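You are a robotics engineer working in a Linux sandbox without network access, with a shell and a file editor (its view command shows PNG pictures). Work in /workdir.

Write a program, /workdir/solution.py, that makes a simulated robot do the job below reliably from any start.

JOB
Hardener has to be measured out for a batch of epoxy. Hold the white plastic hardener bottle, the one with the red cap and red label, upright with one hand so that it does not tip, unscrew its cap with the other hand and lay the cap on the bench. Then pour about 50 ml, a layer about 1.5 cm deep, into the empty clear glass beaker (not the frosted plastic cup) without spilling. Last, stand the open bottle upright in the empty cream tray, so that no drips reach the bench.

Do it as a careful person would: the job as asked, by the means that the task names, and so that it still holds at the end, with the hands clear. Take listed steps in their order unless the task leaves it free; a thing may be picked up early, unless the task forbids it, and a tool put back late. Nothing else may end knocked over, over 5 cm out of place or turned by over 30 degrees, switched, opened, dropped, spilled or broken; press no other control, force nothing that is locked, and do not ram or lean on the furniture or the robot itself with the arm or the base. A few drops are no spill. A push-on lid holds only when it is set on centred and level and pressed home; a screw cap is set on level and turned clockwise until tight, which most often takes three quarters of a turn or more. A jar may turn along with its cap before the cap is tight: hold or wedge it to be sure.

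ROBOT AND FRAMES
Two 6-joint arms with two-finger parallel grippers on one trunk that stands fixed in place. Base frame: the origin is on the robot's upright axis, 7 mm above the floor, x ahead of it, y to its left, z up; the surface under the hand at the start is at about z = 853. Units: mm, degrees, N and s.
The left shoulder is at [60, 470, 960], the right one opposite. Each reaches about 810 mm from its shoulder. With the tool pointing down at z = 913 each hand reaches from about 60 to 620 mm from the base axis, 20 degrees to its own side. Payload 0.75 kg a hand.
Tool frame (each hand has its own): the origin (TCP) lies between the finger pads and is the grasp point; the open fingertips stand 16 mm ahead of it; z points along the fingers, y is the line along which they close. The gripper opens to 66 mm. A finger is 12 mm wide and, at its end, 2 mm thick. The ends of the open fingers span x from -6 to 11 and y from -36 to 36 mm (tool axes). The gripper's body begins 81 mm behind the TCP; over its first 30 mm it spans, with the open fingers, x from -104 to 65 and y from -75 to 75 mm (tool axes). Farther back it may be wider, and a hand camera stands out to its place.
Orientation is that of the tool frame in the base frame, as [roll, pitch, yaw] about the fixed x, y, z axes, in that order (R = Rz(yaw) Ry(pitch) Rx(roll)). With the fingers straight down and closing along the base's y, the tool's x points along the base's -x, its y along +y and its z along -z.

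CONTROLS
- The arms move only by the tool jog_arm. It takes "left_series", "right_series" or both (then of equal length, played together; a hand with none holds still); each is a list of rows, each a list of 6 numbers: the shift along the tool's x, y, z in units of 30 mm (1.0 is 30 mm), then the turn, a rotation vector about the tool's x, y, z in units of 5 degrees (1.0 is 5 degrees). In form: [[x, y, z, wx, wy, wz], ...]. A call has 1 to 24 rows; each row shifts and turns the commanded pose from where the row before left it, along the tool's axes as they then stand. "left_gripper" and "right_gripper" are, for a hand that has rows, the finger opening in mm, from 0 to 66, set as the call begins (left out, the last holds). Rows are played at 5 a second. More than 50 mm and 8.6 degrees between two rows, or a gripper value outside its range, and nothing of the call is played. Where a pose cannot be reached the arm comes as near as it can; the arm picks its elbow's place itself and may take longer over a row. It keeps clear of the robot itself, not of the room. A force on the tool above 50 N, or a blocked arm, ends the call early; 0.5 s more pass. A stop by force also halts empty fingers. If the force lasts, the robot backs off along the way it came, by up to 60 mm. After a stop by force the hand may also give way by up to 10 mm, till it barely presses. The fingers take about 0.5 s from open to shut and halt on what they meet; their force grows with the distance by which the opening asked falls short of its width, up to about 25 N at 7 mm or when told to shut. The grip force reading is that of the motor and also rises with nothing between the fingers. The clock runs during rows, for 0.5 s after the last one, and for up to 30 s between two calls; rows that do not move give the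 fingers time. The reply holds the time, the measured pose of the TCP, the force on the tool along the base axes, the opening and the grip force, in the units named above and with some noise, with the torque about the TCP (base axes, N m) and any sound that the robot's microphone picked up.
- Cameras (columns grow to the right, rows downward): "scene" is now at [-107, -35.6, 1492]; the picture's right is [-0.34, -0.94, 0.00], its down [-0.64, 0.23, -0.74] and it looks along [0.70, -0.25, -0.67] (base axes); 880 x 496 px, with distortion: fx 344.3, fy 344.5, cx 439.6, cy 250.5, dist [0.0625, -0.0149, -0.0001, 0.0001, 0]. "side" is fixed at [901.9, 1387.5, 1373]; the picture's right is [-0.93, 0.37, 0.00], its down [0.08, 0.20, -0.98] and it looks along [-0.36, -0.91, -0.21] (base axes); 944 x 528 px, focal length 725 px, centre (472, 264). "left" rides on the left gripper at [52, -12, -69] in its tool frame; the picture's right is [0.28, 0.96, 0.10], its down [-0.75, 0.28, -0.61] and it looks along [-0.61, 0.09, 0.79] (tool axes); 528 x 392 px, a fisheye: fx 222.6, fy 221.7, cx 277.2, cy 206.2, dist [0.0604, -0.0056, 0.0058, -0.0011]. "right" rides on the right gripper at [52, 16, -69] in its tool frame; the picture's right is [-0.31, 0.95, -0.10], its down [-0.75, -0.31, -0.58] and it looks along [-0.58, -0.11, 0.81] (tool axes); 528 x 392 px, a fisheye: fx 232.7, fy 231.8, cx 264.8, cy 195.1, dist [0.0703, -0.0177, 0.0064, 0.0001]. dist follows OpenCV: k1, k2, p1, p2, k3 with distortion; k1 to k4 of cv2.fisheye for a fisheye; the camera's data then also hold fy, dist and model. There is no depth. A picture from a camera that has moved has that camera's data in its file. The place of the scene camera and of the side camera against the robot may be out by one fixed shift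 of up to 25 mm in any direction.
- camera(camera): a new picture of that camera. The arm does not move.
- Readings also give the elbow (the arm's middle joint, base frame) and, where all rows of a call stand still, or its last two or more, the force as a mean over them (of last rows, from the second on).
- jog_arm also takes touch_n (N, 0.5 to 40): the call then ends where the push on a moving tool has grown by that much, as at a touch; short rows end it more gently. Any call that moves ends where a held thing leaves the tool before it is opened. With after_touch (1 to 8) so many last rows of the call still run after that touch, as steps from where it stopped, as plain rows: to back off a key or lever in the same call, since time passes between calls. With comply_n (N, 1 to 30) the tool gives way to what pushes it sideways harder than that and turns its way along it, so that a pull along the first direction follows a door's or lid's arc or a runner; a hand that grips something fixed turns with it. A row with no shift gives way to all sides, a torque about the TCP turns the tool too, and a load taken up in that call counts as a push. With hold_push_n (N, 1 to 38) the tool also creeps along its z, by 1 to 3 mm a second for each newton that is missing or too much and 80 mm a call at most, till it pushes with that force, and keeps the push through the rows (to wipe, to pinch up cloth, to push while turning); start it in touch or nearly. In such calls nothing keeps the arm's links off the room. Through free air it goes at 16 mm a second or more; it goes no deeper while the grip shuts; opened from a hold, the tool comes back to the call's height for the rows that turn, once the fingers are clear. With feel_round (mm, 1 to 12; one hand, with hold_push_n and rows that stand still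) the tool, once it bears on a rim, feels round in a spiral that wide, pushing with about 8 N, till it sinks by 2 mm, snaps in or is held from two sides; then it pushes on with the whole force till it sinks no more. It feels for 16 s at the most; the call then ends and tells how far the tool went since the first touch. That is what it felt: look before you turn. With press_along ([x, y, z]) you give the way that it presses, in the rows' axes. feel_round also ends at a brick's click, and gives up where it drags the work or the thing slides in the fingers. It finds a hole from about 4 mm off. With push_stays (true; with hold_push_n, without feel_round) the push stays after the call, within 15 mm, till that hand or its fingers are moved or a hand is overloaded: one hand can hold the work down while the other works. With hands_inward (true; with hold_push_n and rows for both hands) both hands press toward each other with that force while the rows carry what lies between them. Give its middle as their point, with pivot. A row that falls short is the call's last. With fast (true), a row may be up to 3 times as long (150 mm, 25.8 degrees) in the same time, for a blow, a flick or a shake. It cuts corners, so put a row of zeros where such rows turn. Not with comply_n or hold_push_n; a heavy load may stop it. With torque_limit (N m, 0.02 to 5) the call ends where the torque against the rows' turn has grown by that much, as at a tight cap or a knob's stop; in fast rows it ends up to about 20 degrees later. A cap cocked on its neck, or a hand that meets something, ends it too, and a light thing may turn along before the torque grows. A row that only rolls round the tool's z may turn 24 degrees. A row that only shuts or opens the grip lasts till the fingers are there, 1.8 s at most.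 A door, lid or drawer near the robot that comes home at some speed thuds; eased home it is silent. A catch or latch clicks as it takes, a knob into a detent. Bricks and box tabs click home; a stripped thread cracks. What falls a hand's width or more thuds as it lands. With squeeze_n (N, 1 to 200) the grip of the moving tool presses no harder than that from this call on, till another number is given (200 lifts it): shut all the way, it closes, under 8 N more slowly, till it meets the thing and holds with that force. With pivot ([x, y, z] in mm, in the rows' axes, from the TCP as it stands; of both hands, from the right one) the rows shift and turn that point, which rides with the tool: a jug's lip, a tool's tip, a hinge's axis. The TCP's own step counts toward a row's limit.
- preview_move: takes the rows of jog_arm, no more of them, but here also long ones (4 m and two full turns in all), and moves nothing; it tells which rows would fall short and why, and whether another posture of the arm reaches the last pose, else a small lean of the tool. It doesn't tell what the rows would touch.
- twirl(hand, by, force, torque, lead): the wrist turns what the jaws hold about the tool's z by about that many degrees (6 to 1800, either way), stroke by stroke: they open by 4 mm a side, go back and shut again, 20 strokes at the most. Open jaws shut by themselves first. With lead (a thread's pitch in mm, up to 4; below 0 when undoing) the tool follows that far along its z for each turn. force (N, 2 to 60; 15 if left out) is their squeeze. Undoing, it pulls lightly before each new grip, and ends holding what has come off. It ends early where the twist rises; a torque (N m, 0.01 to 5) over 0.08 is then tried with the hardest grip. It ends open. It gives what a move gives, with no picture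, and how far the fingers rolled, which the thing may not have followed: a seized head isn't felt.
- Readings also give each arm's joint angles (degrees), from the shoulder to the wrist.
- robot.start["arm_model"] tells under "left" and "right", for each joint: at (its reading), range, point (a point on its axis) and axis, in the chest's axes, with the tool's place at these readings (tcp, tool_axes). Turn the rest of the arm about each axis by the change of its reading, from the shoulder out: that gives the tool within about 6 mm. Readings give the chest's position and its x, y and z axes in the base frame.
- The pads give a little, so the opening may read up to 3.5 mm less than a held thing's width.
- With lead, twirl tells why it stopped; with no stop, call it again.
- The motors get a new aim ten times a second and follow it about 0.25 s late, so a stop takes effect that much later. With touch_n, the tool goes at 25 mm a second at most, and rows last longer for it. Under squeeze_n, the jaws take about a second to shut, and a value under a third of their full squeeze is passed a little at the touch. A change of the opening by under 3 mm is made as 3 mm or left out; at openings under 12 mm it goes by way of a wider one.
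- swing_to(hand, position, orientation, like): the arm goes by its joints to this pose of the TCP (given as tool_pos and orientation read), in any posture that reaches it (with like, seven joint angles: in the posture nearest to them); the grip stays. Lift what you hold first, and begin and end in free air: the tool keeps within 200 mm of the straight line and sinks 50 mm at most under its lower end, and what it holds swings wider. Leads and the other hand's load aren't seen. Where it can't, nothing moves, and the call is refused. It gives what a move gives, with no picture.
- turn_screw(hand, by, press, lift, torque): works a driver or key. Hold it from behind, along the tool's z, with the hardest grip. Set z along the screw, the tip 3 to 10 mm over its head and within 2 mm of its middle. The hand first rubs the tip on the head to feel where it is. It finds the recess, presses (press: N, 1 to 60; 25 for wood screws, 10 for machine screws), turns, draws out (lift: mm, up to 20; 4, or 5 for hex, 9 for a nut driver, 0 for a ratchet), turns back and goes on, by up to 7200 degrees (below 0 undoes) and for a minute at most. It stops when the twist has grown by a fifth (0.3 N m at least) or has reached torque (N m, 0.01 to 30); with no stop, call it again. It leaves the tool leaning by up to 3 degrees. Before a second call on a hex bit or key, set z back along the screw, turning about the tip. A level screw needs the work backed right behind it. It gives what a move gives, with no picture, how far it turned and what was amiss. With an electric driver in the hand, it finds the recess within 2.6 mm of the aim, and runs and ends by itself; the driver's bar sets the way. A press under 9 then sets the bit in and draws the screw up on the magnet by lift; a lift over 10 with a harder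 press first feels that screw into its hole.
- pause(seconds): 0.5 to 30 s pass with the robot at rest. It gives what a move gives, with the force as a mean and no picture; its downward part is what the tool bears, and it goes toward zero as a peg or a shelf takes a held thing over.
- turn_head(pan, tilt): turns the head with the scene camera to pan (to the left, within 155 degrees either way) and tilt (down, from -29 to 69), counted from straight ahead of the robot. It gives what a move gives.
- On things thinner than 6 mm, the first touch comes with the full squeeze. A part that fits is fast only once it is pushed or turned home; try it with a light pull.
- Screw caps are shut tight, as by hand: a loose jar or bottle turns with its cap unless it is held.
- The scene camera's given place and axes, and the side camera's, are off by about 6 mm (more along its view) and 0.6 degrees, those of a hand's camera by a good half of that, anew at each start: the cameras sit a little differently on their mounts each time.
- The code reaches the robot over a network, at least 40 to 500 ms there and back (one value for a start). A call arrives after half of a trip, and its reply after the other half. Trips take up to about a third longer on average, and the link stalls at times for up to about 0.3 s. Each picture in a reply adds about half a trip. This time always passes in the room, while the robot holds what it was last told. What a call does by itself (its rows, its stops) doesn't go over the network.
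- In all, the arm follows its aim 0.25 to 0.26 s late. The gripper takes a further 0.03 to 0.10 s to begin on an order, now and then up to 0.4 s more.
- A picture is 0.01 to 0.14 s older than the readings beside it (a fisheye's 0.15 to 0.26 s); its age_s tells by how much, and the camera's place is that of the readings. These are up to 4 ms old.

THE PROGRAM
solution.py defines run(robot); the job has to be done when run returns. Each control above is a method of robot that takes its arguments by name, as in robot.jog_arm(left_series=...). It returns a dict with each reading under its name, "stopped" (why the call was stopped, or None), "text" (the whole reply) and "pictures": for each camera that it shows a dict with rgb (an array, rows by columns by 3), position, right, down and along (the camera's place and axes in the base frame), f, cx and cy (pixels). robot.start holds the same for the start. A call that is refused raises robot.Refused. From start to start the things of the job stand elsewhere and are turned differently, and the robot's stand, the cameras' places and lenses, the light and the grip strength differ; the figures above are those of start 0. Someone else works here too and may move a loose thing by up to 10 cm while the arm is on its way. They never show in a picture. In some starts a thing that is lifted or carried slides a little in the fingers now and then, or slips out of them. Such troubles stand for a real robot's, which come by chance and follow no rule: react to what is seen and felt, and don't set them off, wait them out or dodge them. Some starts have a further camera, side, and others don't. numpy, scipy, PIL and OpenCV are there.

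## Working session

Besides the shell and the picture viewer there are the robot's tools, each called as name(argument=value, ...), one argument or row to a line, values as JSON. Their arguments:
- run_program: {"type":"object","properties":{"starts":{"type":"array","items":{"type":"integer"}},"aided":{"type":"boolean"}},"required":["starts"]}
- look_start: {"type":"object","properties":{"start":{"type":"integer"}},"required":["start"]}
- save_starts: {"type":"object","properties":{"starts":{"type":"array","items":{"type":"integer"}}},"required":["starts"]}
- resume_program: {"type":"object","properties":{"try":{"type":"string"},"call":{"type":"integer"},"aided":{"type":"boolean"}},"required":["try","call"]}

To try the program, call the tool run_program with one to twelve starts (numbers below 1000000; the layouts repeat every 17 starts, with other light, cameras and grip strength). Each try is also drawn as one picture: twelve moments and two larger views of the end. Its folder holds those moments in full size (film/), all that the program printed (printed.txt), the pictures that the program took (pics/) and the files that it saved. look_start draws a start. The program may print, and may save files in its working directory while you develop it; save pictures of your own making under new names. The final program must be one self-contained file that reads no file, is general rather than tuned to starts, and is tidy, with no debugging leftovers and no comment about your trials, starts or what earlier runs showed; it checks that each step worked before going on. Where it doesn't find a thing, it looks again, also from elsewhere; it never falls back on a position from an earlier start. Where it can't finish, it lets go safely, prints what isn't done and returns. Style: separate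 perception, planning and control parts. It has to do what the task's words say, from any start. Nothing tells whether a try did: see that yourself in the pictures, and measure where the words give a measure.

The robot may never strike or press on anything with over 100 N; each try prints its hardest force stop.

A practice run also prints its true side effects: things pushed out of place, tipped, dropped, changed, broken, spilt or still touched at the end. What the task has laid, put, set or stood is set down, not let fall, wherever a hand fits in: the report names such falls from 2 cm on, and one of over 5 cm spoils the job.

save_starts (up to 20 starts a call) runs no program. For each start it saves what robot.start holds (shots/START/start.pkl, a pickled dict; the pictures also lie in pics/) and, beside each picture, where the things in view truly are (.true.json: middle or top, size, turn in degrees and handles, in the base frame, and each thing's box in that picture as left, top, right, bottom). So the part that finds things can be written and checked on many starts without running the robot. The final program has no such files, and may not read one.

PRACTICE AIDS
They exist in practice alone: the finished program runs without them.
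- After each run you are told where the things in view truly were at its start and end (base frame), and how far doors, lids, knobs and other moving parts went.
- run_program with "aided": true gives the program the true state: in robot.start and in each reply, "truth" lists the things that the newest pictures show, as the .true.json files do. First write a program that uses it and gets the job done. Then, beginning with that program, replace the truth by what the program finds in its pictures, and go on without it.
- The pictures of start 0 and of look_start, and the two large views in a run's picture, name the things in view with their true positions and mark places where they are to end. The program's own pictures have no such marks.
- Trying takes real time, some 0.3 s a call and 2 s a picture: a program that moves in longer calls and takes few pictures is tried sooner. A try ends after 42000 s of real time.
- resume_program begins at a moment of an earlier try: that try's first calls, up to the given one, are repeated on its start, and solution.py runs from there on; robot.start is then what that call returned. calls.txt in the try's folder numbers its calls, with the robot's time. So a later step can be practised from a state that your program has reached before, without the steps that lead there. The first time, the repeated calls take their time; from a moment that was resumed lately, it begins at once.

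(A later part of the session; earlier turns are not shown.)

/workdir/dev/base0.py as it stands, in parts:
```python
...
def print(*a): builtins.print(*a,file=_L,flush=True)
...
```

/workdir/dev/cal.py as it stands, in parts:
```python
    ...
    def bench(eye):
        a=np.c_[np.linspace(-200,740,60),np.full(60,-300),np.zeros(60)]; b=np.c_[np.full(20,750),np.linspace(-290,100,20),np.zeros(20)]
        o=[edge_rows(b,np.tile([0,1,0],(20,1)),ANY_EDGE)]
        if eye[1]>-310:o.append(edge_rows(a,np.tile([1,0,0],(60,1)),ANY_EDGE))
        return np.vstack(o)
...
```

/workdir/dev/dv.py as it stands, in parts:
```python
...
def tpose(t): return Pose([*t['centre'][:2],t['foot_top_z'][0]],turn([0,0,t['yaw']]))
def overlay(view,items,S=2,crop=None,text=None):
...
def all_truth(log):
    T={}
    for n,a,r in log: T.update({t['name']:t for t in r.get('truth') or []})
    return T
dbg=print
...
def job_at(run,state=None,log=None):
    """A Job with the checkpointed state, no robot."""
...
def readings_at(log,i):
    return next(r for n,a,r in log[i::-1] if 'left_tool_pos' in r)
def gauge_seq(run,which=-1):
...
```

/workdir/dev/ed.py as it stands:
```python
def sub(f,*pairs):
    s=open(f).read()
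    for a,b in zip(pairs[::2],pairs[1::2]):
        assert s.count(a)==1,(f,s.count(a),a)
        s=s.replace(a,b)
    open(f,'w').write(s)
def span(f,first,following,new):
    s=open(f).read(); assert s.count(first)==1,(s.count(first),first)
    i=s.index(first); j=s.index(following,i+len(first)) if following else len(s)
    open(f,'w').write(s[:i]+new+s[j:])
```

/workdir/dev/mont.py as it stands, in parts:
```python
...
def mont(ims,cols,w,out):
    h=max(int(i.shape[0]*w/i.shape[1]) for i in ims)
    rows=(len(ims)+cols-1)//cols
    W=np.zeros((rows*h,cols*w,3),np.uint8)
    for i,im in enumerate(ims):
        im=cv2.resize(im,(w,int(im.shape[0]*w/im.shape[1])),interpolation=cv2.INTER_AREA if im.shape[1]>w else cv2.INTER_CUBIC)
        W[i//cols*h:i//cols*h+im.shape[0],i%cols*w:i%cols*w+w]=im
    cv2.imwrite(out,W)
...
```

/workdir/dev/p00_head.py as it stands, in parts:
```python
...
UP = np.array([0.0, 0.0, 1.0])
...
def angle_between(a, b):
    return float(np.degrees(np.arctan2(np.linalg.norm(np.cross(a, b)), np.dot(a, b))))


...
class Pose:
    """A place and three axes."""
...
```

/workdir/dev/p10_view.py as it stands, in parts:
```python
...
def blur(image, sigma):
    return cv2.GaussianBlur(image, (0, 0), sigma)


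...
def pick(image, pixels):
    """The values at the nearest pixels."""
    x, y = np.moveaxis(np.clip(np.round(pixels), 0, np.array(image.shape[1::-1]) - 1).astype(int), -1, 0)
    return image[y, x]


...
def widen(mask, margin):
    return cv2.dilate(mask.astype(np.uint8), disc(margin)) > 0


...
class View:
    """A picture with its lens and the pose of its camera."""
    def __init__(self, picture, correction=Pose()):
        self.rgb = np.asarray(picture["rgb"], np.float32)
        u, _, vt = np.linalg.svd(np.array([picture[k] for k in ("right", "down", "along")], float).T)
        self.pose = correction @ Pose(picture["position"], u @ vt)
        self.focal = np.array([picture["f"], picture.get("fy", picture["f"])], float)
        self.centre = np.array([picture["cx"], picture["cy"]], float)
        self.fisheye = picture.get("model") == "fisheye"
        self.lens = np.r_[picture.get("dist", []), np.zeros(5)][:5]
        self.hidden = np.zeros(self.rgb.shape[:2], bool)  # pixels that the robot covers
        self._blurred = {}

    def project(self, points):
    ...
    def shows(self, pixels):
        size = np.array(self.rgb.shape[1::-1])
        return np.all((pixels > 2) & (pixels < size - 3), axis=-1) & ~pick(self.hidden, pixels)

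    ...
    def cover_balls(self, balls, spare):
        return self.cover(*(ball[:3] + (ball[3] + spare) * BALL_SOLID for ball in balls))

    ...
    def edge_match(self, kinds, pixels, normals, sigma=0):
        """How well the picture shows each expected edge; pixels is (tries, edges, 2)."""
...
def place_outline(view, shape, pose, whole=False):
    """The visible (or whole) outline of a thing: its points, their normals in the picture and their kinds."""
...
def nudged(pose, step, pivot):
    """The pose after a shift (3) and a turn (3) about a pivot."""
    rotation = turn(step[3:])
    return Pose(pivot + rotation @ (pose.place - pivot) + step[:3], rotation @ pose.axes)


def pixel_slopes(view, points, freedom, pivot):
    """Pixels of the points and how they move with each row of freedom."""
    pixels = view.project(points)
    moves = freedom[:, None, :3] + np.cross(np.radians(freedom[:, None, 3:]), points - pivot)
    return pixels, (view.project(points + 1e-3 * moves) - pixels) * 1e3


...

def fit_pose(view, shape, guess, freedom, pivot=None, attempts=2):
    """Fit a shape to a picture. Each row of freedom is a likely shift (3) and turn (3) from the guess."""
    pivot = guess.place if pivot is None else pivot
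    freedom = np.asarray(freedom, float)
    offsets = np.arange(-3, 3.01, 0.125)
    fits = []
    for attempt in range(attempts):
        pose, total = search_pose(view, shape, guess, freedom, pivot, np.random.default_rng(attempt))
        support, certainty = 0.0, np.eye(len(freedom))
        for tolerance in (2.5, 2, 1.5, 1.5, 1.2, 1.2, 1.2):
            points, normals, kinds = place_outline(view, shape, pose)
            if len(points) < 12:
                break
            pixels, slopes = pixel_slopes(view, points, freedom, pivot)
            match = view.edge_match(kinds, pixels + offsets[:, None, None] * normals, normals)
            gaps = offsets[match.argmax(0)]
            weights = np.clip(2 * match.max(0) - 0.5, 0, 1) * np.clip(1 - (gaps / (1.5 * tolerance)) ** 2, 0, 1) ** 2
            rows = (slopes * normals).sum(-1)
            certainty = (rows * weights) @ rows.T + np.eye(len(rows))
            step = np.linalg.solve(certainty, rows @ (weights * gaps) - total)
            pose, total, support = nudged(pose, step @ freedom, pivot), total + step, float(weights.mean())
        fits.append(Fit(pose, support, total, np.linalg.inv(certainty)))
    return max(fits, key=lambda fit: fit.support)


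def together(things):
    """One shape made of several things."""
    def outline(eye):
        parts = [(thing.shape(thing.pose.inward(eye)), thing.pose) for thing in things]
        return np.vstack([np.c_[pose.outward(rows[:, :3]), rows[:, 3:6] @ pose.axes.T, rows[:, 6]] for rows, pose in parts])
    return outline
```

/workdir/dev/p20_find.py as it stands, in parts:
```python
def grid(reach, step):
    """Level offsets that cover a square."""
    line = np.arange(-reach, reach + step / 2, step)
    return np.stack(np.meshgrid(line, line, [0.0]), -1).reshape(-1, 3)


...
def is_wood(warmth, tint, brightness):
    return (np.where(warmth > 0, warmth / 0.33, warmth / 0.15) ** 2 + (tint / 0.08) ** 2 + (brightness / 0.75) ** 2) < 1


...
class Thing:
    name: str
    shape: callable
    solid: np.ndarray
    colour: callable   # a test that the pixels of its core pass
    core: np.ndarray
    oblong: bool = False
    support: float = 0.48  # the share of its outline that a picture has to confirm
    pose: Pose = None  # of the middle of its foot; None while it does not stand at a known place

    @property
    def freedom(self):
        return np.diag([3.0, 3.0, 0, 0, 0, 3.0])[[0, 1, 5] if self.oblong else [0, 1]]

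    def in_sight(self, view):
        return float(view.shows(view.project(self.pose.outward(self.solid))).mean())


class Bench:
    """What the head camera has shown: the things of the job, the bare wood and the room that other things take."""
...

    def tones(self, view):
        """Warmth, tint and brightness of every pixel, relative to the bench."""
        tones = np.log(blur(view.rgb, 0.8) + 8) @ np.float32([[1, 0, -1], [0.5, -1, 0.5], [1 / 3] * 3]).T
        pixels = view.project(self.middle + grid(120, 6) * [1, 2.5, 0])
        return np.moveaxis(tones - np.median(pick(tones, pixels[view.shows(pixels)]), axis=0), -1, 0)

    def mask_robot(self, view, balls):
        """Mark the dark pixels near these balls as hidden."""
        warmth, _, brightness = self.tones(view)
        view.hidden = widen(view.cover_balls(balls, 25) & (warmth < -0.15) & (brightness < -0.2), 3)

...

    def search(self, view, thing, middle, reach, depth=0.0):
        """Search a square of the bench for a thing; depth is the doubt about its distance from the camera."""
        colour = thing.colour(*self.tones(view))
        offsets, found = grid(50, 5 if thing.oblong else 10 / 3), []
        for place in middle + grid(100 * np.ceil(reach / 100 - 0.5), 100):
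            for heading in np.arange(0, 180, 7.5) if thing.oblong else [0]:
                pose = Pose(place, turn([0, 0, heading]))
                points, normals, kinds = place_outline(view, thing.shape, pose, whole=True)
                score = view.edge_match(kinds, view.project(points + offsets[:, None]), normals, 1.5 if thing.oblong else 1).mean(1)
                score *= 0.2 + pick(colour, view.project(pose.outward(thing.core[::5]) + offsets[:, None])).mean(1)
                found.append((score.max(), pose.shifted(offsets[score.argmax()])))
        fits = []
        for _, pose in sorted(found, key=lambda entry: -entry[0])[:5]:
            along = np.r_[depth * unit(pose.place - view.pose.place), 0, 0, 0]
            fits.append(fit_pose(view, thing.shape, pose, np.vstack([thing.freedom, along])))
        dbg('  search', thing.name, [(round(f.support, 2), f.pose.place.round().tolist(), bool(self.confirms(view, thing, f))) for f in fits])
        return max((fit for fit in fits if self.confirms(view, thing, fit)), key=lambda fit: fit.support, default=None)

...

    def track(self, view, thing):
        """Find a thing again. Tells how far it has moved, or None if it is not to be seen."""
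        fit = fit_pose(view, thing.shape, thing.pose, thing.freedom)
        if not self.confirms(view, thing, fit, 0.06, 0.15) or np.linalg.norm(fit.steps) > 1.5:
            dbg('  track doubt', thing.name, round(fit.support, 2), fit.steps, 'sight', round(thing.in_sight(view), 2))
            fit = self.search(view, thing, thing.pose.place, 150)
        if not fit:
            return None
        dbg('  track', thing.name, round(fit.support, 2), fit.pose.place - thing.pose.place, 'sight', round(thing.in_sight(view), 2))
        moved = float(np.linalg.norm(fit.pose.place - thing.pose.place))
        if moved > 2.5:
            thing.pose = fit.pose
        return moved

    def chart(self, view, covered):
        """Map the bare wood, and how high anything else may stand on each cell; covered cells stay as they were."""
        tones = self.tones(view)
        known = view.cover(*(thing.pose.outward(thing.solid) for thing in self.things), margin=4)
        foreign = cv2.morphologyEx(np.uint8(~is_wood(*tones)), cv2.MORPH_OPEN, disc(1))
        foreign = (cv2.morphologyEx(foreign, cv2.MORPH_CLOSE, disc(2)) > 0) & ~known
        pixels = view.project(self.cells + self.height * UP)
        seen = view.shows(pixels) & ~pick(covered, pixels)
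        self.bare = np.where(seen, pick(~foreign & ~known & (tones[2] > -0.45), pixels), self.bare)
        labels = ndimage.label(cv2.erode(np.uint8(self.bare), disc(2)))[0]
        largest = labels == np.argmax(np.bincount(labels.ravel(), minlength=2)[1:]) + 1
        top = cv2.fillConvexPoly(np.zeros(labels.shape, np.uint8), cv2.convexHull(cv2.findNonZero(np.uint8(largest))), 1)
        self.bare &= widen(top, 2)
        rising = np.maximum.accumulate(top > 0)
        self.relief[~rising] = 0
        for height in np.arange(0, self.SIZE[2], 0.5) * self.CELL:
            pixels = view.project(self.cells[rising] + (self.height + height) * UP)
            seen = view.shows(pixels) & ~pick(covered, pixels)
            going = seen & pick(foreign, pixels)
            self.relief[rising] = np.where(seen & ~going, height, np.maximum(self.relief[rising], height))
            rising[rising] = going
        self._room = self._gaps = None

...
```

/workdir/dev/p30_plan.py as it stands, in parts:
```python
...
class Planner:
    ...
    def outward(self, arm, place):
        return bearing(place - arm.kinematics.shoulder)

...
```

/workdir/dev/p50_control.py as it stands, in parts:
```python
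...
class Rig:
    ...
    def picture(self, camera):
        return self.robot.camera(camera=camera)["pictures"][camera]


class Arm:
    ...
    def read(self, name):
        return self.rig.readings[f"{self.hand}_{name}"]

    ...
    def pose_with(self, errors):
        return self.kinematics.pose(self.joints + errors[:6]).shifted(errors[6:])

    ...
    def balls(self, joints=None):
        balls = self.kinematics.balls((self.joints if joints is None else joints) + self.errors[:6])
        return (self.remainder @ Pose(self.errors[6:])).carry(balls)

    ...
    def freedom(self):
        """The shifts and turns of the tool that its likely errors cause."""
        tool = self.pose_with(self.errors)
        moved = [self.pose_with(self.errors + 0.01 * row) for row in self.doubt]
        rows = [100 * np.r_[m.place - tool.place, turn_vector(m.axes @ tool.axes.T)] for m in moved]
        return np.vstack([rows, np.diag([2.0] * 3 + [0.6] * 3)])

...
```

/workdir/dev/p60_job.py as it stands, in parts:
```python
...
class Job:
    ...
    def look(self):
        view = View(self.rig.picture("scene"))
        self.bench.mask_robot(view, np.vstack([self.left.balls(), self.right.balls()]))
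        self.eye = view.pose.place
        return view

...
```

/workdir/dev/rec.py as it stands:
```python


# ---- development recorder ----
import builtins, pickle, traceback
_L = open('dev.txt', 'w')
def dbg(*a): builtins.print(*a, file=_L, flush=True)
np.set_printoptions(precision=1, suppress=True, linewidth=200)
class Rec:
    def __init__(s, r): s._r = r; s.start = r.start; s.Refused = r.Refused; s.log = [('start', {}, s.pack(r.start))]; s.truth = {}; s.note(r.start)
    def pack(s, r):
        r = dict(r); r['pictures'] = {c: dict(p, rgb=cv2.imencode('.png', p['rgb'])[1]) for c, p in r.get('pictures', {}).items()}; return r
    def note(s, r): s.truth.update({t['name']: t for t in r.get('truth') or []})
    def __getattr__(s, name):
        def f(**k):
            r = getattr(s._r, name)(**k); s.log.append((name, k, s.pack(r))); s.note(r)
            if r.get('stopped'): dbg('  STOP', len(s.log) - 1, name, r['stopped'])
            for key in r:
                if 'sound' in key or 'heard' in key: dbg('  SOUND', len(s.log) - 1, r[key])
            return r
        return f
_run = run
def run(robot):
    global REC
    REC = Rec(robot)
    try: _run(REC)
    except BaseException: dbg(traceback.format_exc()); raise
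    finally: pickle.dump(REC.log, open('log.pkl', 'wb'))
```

View /tmp/a.png

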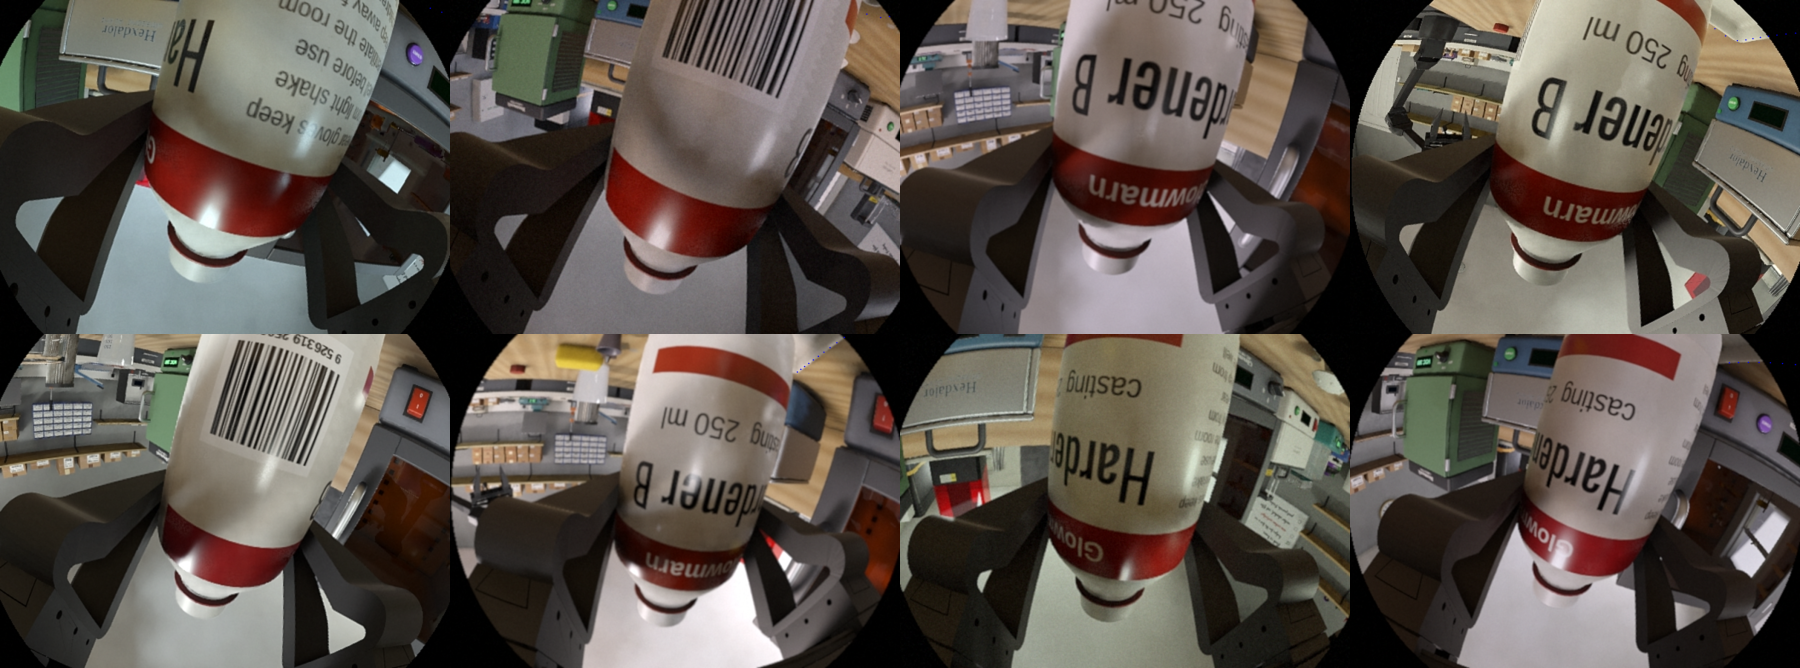

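```bash
cd /workdir/dev; mkdir -p old; cp p*.py old/; python3 - <<'E'
from ed import *
span('p10_view.py','def pixel_slopes','def together','''class Sighting:
    """A shape's outline in one picture: its pixels, and how they move with each row of freedom."""

    OFFSETS = np.arange(-3, 3.01, 0.125)

    def __init__(self, view, shape, pose, freedom, pivot):
        points, self.normals, self.kinds = place_outline(view, shape, pose)
        moves = freedom[:, None, :3] + np.cross(np.radians(freedom[:, None, 3:]), points - pivot)
        self.view, self.pixels = view, view.project(points)
        self.slopes = (view.project(points + 1e-3 * moves) - self.pixels) * 1e3

    def match(self, tries, sigma):
        return self.view.edge_match(self.kinds, self.pixels + np.tensordot(tries, self.slopes, 1), self.normals, sigma)

    def equations(self, tolerance):
        """For each point: the trust in the nearest edge, the gap to it, and how each freedom closes that gap."""
        match = self.view.edge_match(self.kinds, self.pixels + self.OFFSETS[:, None, None] * self.normals, self.normals)
        gaps = self.OFFSETS[match.argmax(0)]
        weights = np.clip(2 * match.max(0) - 0.5, 0, 1) * np.clip(1 - (gaps / (1.5 * tolerance)) ** 2, 0, 1) ** 2
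        return np.vstack([weights, gaps, (self.slopes * self.normals).sum(-1)])


def sightings(views, *model):
    return [sighting for sighting in (Sighting(view, *model) for view in views) if len(sighting.pixels) >= 12]


def search_pose(views, shape, pose, freedom, pivot, rng):
    """Coarse to fine random search for the pose whose outline lies best on the edges."""
    spread, total = np.eye(len(freedom)), np.zeros(len(freedom))
    for sigma in (6, 4, 2.5, 1.5, 1):
        seen = sightings(views, shape, pose, freedom, pivot)
        if not seen or sigma > max(1, *(np.sqrt((each.slopes ** 2).sum(0).mean()) for each in seen)):
            continue
        best = np.zeros(len(freedom))
        for _ in range(2):
            tries = rng.multivariate_normal(best, spread, 1200)
            score = np.hstack([each.match(tries, sigma) for each in seen]).mean(1)
            elite = tries[np.argsort(0.004 * ((tries + total) ** 2).sum(1) - score)[:40]]
            best, spread = elite[:15].mean(0), 1.6 * np.atleast_2d(np.cov(elite.T)) + 0.01 * spread
        pose, total = nudged(pose, best @ freedom, pivot), total + best
    return pose, total


@dataclass
class Fit:
    pose: Pose
    support: float          # the share of the outline that the pictures confirm
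    steps: np.ndarray       # how much of each freedom was used
    covariance: np.ndarray  # of the steps


def fit_pose(views, shape, guess, freedom, pivot=None, attempts=2):
    """Fit a shape to pictures. Each row of freedom is a likely shift (3) and turn (3) from the guess."""
    pivot = guess.place if pivot is None else pivot
    fits = []
    for attempt in range(attempts):
        pose, total = search_pose(views, shape, guess, freedom, pivot, np.random.default_rng(attempt))
        support, certainty = 0.0, np.eye(len(freedom))
        for tolerance in (2.5, 2, 1.5, 1.5, 1.2, 1.2, 1.2):
            seen = sightings(views, shape, pose, freedom, pivot)
            if not seen:
                break
            equations = np.hstack([each.equations(tolerance) for each in seen])
            weights, gaps, rows = equations[0], equations[1], equations[2:]
            certainty = (rows * weights) @ rows.T + np.eye(len(rows))
            step = np.linalg.solve(certainty, rows @ (weights * gaps) - total)
            pose, total, support = nudged(pose, step @ freedom, pivot), total + step, float(weights.mean())
        fits.append(Fit(pose, support, total, np.linalg.inv(certainty)))
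    return max(fits, key=lambda fit: fit.support)


''')
sub('p10_view.py','''        self._blurred = {}
''','''        self.tones = None                                 # see Bench.relate
        self._blurred = {}
''')
span('p20_find.py','    def tones(self','    def search(self','''    def relate(self, view, balls):
        """Give a view the warmth, tint and brightness of its pixels against the wood, and hide the robot's balls in it."""
        tones = np.log(blur(view.rgb, 0.8) + 8) @ np.float32([[1, 0, -1], [0.5, -1, 0.5], [1 / 3] * 3]).T
        robot, pixels = view.cover_balls(balls, 25), view.project(self.middle + grid(120, 4) * [1, 2.5, 0])
        samples = pick(tones, pixels[view.shows(pixels)])
        warm = samples[:, 0] > np.percentile(samples[:, 0], 90) - 0.2
        view.tones = warmth, _, brightness = np.moveaxis(tones - np.median(samples[warm], axis=0), -1, 0)
        view.hidden = widen(robot & (warmth < -0.15) & (brightness < -0.2), 3)
        return view

    def confirms(self, view, thing, fit):
        pixels = view.project(fit.pose.outward(thing.core))
        colour = pick(thing.colour(*view.tones), pixels[view.shows(pixels)])
        return fit.support > thing.support and len(colour) > 0.4 * len(pixels) and colour.mean() > 0.55

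''')
s=open('p20_find.py').read().replace('self.tones(view)','view.tones').replace('fit_pose(view,','fit_pose([view],'); open('p20_find.py','w').write(s)
span('p20_find.py','    def track(self','    def chart(self','''    def track(self, view, thing):
        """Find a thing again. Tells how far it has moved, or None if it is not to be seen."""
        fit = fit_pose([view], thing.shape, thing.pose, thing.freedom)
        staying = fit.support if np.linalg.norm(fit.steps) < 1.5 else 0.0
        if staying < max(thing.support, 0.8 * thing.usual_support):
            dbg('  track doubt', thing.name, round(fit.support, 2), fit.steps, 'sight', round(thing.in_sight(view), 2))
            found = self.search(view, thing, thing.pose.place, 150)
            if found and found.support > staying + 0.1:
                fit = found
            elif staying < 0.3:
                return None
        dbg('  track', thing.name, round(fit.support, 2), fit.pose.place - thing.pose.place, 'sight', round(thing.in_sight(view), 2))
        moved = float(np.linalg.norm(fit.pose.place - thing.pose.place))
        if moved > 2.5:
            thing.pose = fit.pose
        return moved

''')
sub('p20_find.py','''    support: float = 0.48  # the share of its outline that a picture has to confirm
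''','''    support: float = 0.48  # the share of its outline that a picture has to confirm
    usual_support: float = 0.0
''','''            thing.pose = fit_pose([view], thing.shape, guess, thing.freedom).pose
''','''            thing.pose, thing.usual_support = fit_pose([view], thing.shape, guess, thing.freedom).pose, fit.support
''','''        tones = view.tones
''','','~is_wood(*tones)','~is_wood(*view.tones)','(tones[2] > -0.45)','(view.tones[2] > -0.45)')
s=open('p50_control.py').read().replace('fit_pose(view,','fit_pose([view],'); open('p50_control.py','w').write(s)
sub('p60_job.py','''        view = View(self.rig.picture("scene"))
        self.bench.mask_robot(view, np.vstack([self.left.balls(), self.right.balls()]))
''','''        view = self.bench.relate(View(self.rig.picture("scene")), np.vstack([self.left.balls(), self.right.balls()]))
''')
E
cat t1.py; cat > v6.py <<'E'
from dv import *
ims=[]
for run,w in (('011_start45',-1),('011_start47',0),('011_start47',1),('011_start48',0),('011_start49',0),('011_start50',0),('011_start52',0),('011_start52',1),('011_start52',2)):
    J,log=job_at(run,2); V,D,I=gauge_seq(run,w)
    for k in (0,1):
        if k>=len(I): continue
        i=I[k][0]; J.rig.readings=readings_at(log,i); L=J.left; B=J.bench
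        j=next(j for j in range(i,0,-1) if log[j][1].get('camera')=='scene'); same=readings_at(log,j) is J.rig.readings
        if not same and len(I)>1: continue
        sc=B.relate(View(log[j][2]['pictures']['scene']),np.vstack([L.balls(),J.right.balls()])); tl=L.pose_with(L.errors)
        T=all_truth(log[:i+1]); K=tpose(T['lab beaker'])@Pose([-2,0,0]); tb=np.array(T['hardener bottle']['centre'])-K.place; o=[(tl@J.held).outward(74*UP)-D['beaker']-tb]
        for views in ([sc],[V[k]],[sc,V[k]]) if same else ([V[k]],):
            f=fit_pose(views,B.bottle.shape,tl@J.held,np.diag([7.,7,7,2.5,2.5,2.5]),tl.place,4)
            o+=['|',round(f.support,2),f.pose.outward(74*UP)-D['beaker']-tb,round(angle_between(f.pose.z,UP)-T['hardener bottle']['tilt'],1)]
        print(run[-2:],w,k,*o); ims.append(overlay(V[k],[(B.bottle.shape,f.pose),(beaker_outline,Pose(D['beaker']))],3,10))
mont(ims,5,360,'/tmp/a.png')
E
python3 v6.py
```

```text
from dv import *
import dv
dv.dbg=lambda *a:None
ims=[]
for s in range(19,36):
    log=load(f'00[89]_start{s}'); T=all_truth(log); v=View(log[4][2]['pictures']['scene']); t0=time.time()
    class Rb: start=log[0][2]
    rig=Rig(Rb); L,R=Arm(rig,'left'),Arm(rig,'right'); rig.readings=log[3][2]
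    B=Bench(); B.mask_robot(v,np.vstack([a.kinematics.balls(a.joints) for a in (L,R)])); ok=B.discover(v); t1=time.time()
    if not ok: print(s,'FAIL'); continue
    B.chart(v); pickle.dump(B,open(f'/tmp/bench{s}.pkl','wb'))
    print(s,[t.pose.place-tpose(T[n]).place for t,n in zip(B.things,('hardener bottle','lab beaker','finished tray'))],round(t1-t0,1),round(time.time()-t1,1))
    im=np.zeros(B.SIZE[:2]+(3,),np.uint8); im[...,1]=B.bare*90; im[...,2]=np.clip(B.relief*2,0,255); im[...,0]=np.clip(B.relief-128,0,255)
    for t in B.things: im[B.footprint(t)]=(200,200,200)
    im=im[::-1,::-1].copy(); cv2.putText(im,str(s),(5,135),0,0.4,(255,255,255)); ims.append(im)
mont(ims,5,345,'/tmp/m.png')
45 -1 1 [-9.4 -6.4 -6. ] | 0.64 [-0.7 -3.3  2.2] 0.1 | 0.39 [-2.5 -6.7  0.4] 0.7 | 0.44 [ 1.4 -4.1  1.5] -0.4
47 0 1 [ 4.3 -6.3 -1.7] | 0.72 [ 4.3 -0.4 -0.4] -1.7 | 0.37 [ 0.3 -1.2 -0.4] -0.3 | 0.42 [1.2 0.  0.1] -0.8
47 1 1 [ 2.7 -5.9 -0.3] | 0.83 [3.  0.2 1. ] 0.3 | 0.44 [-0.9 -0.7  0.1] 0.5 | 0.49 [-0.3 -0.   0.5] 0.3
48 0 1 [-1.6 -2.3 -1.8] | 0.55 [ 0.2 -4.1 -0.5] 0.5 | 0.42 [ 6.2 -1.1  2.4] 2.7 | 0.41 [ 2.5 -4.2  0. ] 2.1
49 0 1 [-2.5 -3.5 -2.8] | 0.73 [-1.   4.6 -4.2] -3.7 | 0.47 [-2.6  0.9  0.4] -0.3 | 0.48 [-2.9  0.7  0.3] -0.2
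50 0 1 [-2.2 -1.  -1.7] | 0.84 [ 0.7  3.2 -0.4] 0.5 | 0.44 [3.3 9.3 3.6] 0.0 | 0.43 [1.1 6.1 1.9] 0.2
52 0 1 [  0.5 -11.9  -1.8] | 0.67 [ 5.  -1.8 -5.1] -1.5 | 0.33 [0.1 1.4 2.8] -1.3 | 0.38 [-3.1 -3.1  0.7] -1.0
52 1 0 [ 3.5 -1.4 -1.5] | 0.5 [-5.5 -3.3  1.8] -2.2
52 2 1 [ 0.8 -8.   0.5] | 0.65 [ 2.  -0.7 -3.9] -0.6 | 0.4 [-0.7  1.4  2.2] -1.4 | 0.42 [-3.7 -2.7  0.6] -0.2
```

View /tmp/a.png

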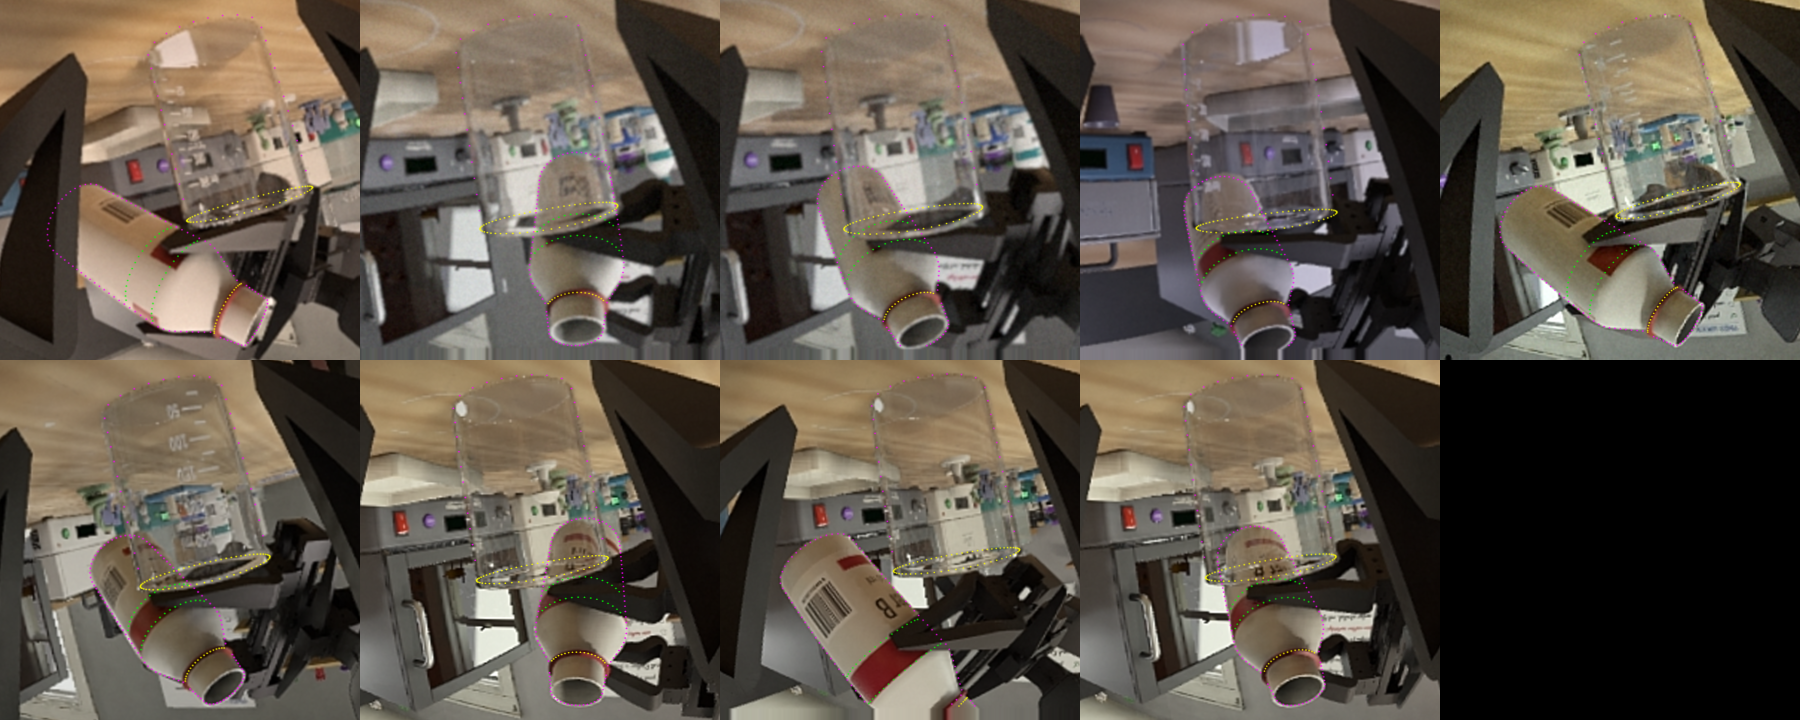

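```bash
cd /workdir/dev; ls; wc -l p*.py; cat build.sh; cat p00_head.py
```

```text
base0.py
build.sh
cal.py
camlib.py
ds.py
dv.py
e1.py
e2.py
e3.py
e4.py
e5.py
ed.py
fing.py
fing2.py
fing3.py
fing4.py
fr.py
g1.py
g2.py
g3.py
g4.py
g5.py
g6.py
g7.py
lg
mont.py
mv.py
old
p00_head.py
p10_view.py
p20_find.py
p30_plan.py
p50_control.py
p60_job.py
prof.py
rec.py
sag.py
sag2.py
t1.py
t2.py
t3.py
t4.py
v1.py
v2.py
v3.py
v4.py
v5.py
v6.py
x_common.py
  194 p00_head.py
  303 p10_view.py
  245 p20_find.py
  238 p30_plan.py
  215 p50_control.py
  347 p60_job.py
   18 prof.py
 1560 total
#!/bin/bash
cd /workdir/dev; cat p[0-9][0-9]_*.py $1 x_common.py rec.py > ../solution.py; python3 -m py_compile ../solution.py
"""Measure out hardener: open the bottle, pour 50 ml into the beaker, stand the bottle in the tray.

Units are mm, degrees, N and ml. The parts are: geometry, perception, planning, control, the job.
"""
from dataclasses import dataclass
from functools import cache, cached_property, partial
from itertools import product

import cv2
import numpy as np
from scipy import ndimage
from scipy.spatial.transform import Rotation


class Trouble(Exception):
    """A step that did not work."""


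# ======================================================================================
# Geometry
# ======================================================================================

UP = np.array([0.0, 0.0, 1.0])

BOTTLE_RADIUS, BOTTLE_HEIGHT, BOTTLE_WALL, MOUTH_RADIUS = 30.0, 148.0, 1.5, 14.5
BOTTLE_PROFILE = ((0, 28), (2, 30), (100, 30), (105, 28.8), (128, 16.5))  # (height, radius)
LABEL_BAND = (78.0, 98.0)
NECK_RING = ((129.5, 17.2), (131.5, 17.2))
CAP_RADIUS, CAP_HEIGHT, CAP_TOP = 18.0, 16.0, 151.5
BEAKER_RADIUS, BEAKER_BORE, BEAKER_HEIGHT, BEAKER_FLOOR = 34.5, 32.5, 94.0, 2.5
TRAY_HALF, TRAY_HEIGHT, TRAY_CORNER, TRAY_FLOOR = np.array([85.0, 60.0]), 20.0, 9.0, 4.0

# The straight edges of an open finger, in the tool frame.
FINGER_EDGES = np.array([
    [[-0.5, 33.0, 15.8], [-23.6, 39.2, -48.9]], [[7.6, 33.0, 16.1], [-1.4, 33.0, 16.1]],
    [[9.3, 34.8, 16.4], [20.3, 58.4, -38.4]], [[3.1, 35.1, -2.4], [11.3, 38.9, -42.9]],
    [[2.8, 34.9, -2.8], [-15.9, 39.9, -54.7]], [[-16.1, 40.1, -55.4], [11.7, 40.1, -55.6]]])
OPEN = 66.0

# Balls (x, y, z, radius) that enclose a hand, in the tool frame, the bottle and the cap.
HAND_BALLS = np.array(
    [[x, side * y, z, radius] for side in (-1, 1) for x, y, z, radius in (
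        (3, 34, 6, 9), (0, 39, -18, 14), (-2, 46, -45, 22), (0, 54, -90, 30), (0, 18, -95, 32), (56, 13, -76, 12))]
    + [[-45, 0, -125, 22], [-84, 0, -115, 31], [0, 0, -130, 34], [0, 0, -165, 32]], float)
BOTTLE_BALLS = np.array([[0, 0, 22, 33], [0, 0, 55, 32], [0, 0, 90, 32], [0, 0, 135, 20]], float)
CAP_BALLS = np.array([[0, 0, 8, 18]], float)
NO_BALLS = np.zeros((0, 4))


def unit(v):
    v = np.asarray(v, float)
    return v / np.maximum(np.linalg.norm(v, axis=-1, keepdims=True), 1e-12)


def turn(vector):
    """Rotation matrix (or matrices) of a rotation vector in degrees."""
    return Rotation.from_rotvec(np.asarray(vector, float), degrees=True).as_matrix()


def turn_vector(matrix):
    return Rotation.from_matrix(matrix).as_rotvec(degrees=True)


def turn_between(a, b):
    """The smallest rotation that takes direction a to direction b."""
    return turn(unit(np.cross(a, b)) * angle_between(a, b))


def angle_between(a, b):
    return float(np.degrees(np.arctan2(np.linalg.norm(np.cross(a, b)), np.dot(a, b))))


def bearing(v):
    return float(np.degrees(np.arctan2(v[1], v[0])))


def level(heading):
    """Horizontal unit vector with the given bearing."""
    return np.array([np.cos(np.radians(heading)), np.sin(np.radians(heading)), 0.0])


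def hand_axes(heading, dip, roll=0.0):
    """Tool axes with the fingers along a bearing, dipped below level and rolled about themselves."""
    return turn([0, 0, heading]) @ turn([0, 90 + dip, 0]) @ turn([0, 0, roll])


def circle(height, radius, count=48):
    a = np.linspace(0, 2 * np.pi, count, endpoint=False)
    return np.c_[radius * np.cos(a), radius * np.sin(a), np.full(count, float(height))]


def gaps_between(balls, others):
    """The distance from each ball to the nearest of the others."""
    return (np.linalg.norm(balls[:, None, :3] - others[:, :3], axis=-1) - others[:, 3]).min(1, initial=1e3) - balls[:, 3]


class Pose:
    """A place and three axes."""

    def __init__(self, place=(0, 0, 0), axes=None):
        self.place = np.array(place, float)
        self.axes = np.eye(3) if axes is None else np.array(axes, float)

    def __matmul__(self, other):
        return Pose(self.outward(other.place), self.axes @ other.axes)

    def inverse(self):
        return Pose(-self.place @ self.axes, self.axes.T)

    def outward(self, points):
        return np.asarray(points, float) @ self.axes.T + self.place

    def inward(self, points):
        return (np.asarray(points, float) - self.place) @ self.axes

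    def carry(self, balls):
        return np.c_[self.outward(balls[:, :3]), balls[:, 3]]

    def shifted(self, by):
        return Pose(self.place + by, self.axes)

    @property
    def z(self):
        return self.axes[:, 2]


def between(start, end, share):
    return Pose(start.place + share * (end.place - start.place),
                start.axes @ turn(share * turn_vector(start.axes.T @ end.axes)))


def straight(start, end, pace):
    """Poses on the straight way, about pace mm (or a quarter as many degrees) apart."""
    length = max(np.linalg.norm(end.place - start.place), 4 * np.linalg.norm(turn_vector(start.axes.T @ end.axes)))
    count = max(1, int(np.ceil(length / pace)))
    return [between(start, end, (i + 1) / count) for i in range(count)]


def through(corners, pace):
    return [pose for start, end in zip(corners, corners[1:]) for pose in straight(start, end, pace)]


class Kinematics:
    """Closed form kinematics of an arm: waist, shoulder, elbow, forearm roll, wrist bend, wrist roll."""

    USED = [0, 1, 3, 4, 5, 6]

    def __init__(self, start, hand):
        model = start["arm_model"][hand]
        shoulder, elbow, wrist = np.array(model["point"])[[1, 3, 5]]
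        mirror = np.sign(model["axis"][0][2])
        self.signs = np.array([mirror, 1, 1, mirror, 1, mirror])
        self.limits = np.sort(np.array(model["range"])[self.USED] * self.signs[:, None])
        self.shoulder = shoulder + start["chest position"]
        self.upper, self.fore, self.hand = np.linalg.norm([elbow - shoulder, wrist - elbow, model["tcp"] - wrist], axis=1)
        upper = (elbow - shoulder) @ turn([0, 0, mirror * model["at"][0]])
        self.crook = np.degrees(np.arctan2(upper[0], upper[2])) - model["at"][1]

    def links(self, joints):
        """Elbow, wrist and tool pose."""
        waist = turn([0, 0, joints[0]])
        elbow = self.shoulder + self.upper * (waist @ turn([0, joints[1] + self.crook, 0]))[:, 2]
        forearm = waist @ turn([0, joints[1] + joints[2], 0])
        wrist = elbow + self.fore * forearm[:, 2]
        axes = forearm @ Rotation.from_euler("ZYZ", joints[3:], degrees=True).as_matrix()
        return elbow, wrist, Pose(wrist + self.hand * axes[:, 2], axes)

    def pose(self, joints):
        return self.links(joints)[2]

    def balls(self, joints):
        """Balls that enclose the hand and the arm."""
        elbow, wrist, tool = self.links(joints)
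        arm = np.vstack([np.linspace(wrist, elbow, 8), np.linspace(elbow, self.shoulder, 7)[1:-2]])
        return np.vstack([tool.carry(HAND_BALLS), np.c_[arm, np.full(len(arm), 36)]])

    def joints(self, pose, twist=0.0):
        """Joint angles for a tool pose, with the forearm's roll near a given twist; None if it is out of reach."""
        span = pose.place - self.hand * pose.z - self.shoulder
        length = np.linalg.norm(span)
        if not 100 < length < self.upper + self.fore:
            return None
        lean = angle_between(UP, span)
        near, far = (np.degrees(np.arccos((a * a + length ** 2 - b * b) / (2 * a * length)))
                     for a, b in ((self.upper, self.fore), (self.fore, self.upper)))
        shoulder = lean - near - self.crook
        wrist = (turn([0, 0, bearing(span)]) @ turn([0, lean + far, 0])).T @ pose.axes
        twist = twist + (bearing(wrist[:, 2]) - twist + 90) % 180 - 90
        rest = turn([0, 0, -twist]) @ wrist
        joints = np.array([bearing(span), shoulder, lean + far - shoulder, twist,
                           np.degrees(np.arctan2(rest[0, 2], rest[2, 2])), np.degrees(np.arctan2(rest[1, 0], rest[1, 1]))])
        return joints if np.all((joints > self.limits[:, 0]) & (joints < self.limits[:, 1])) else None
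```

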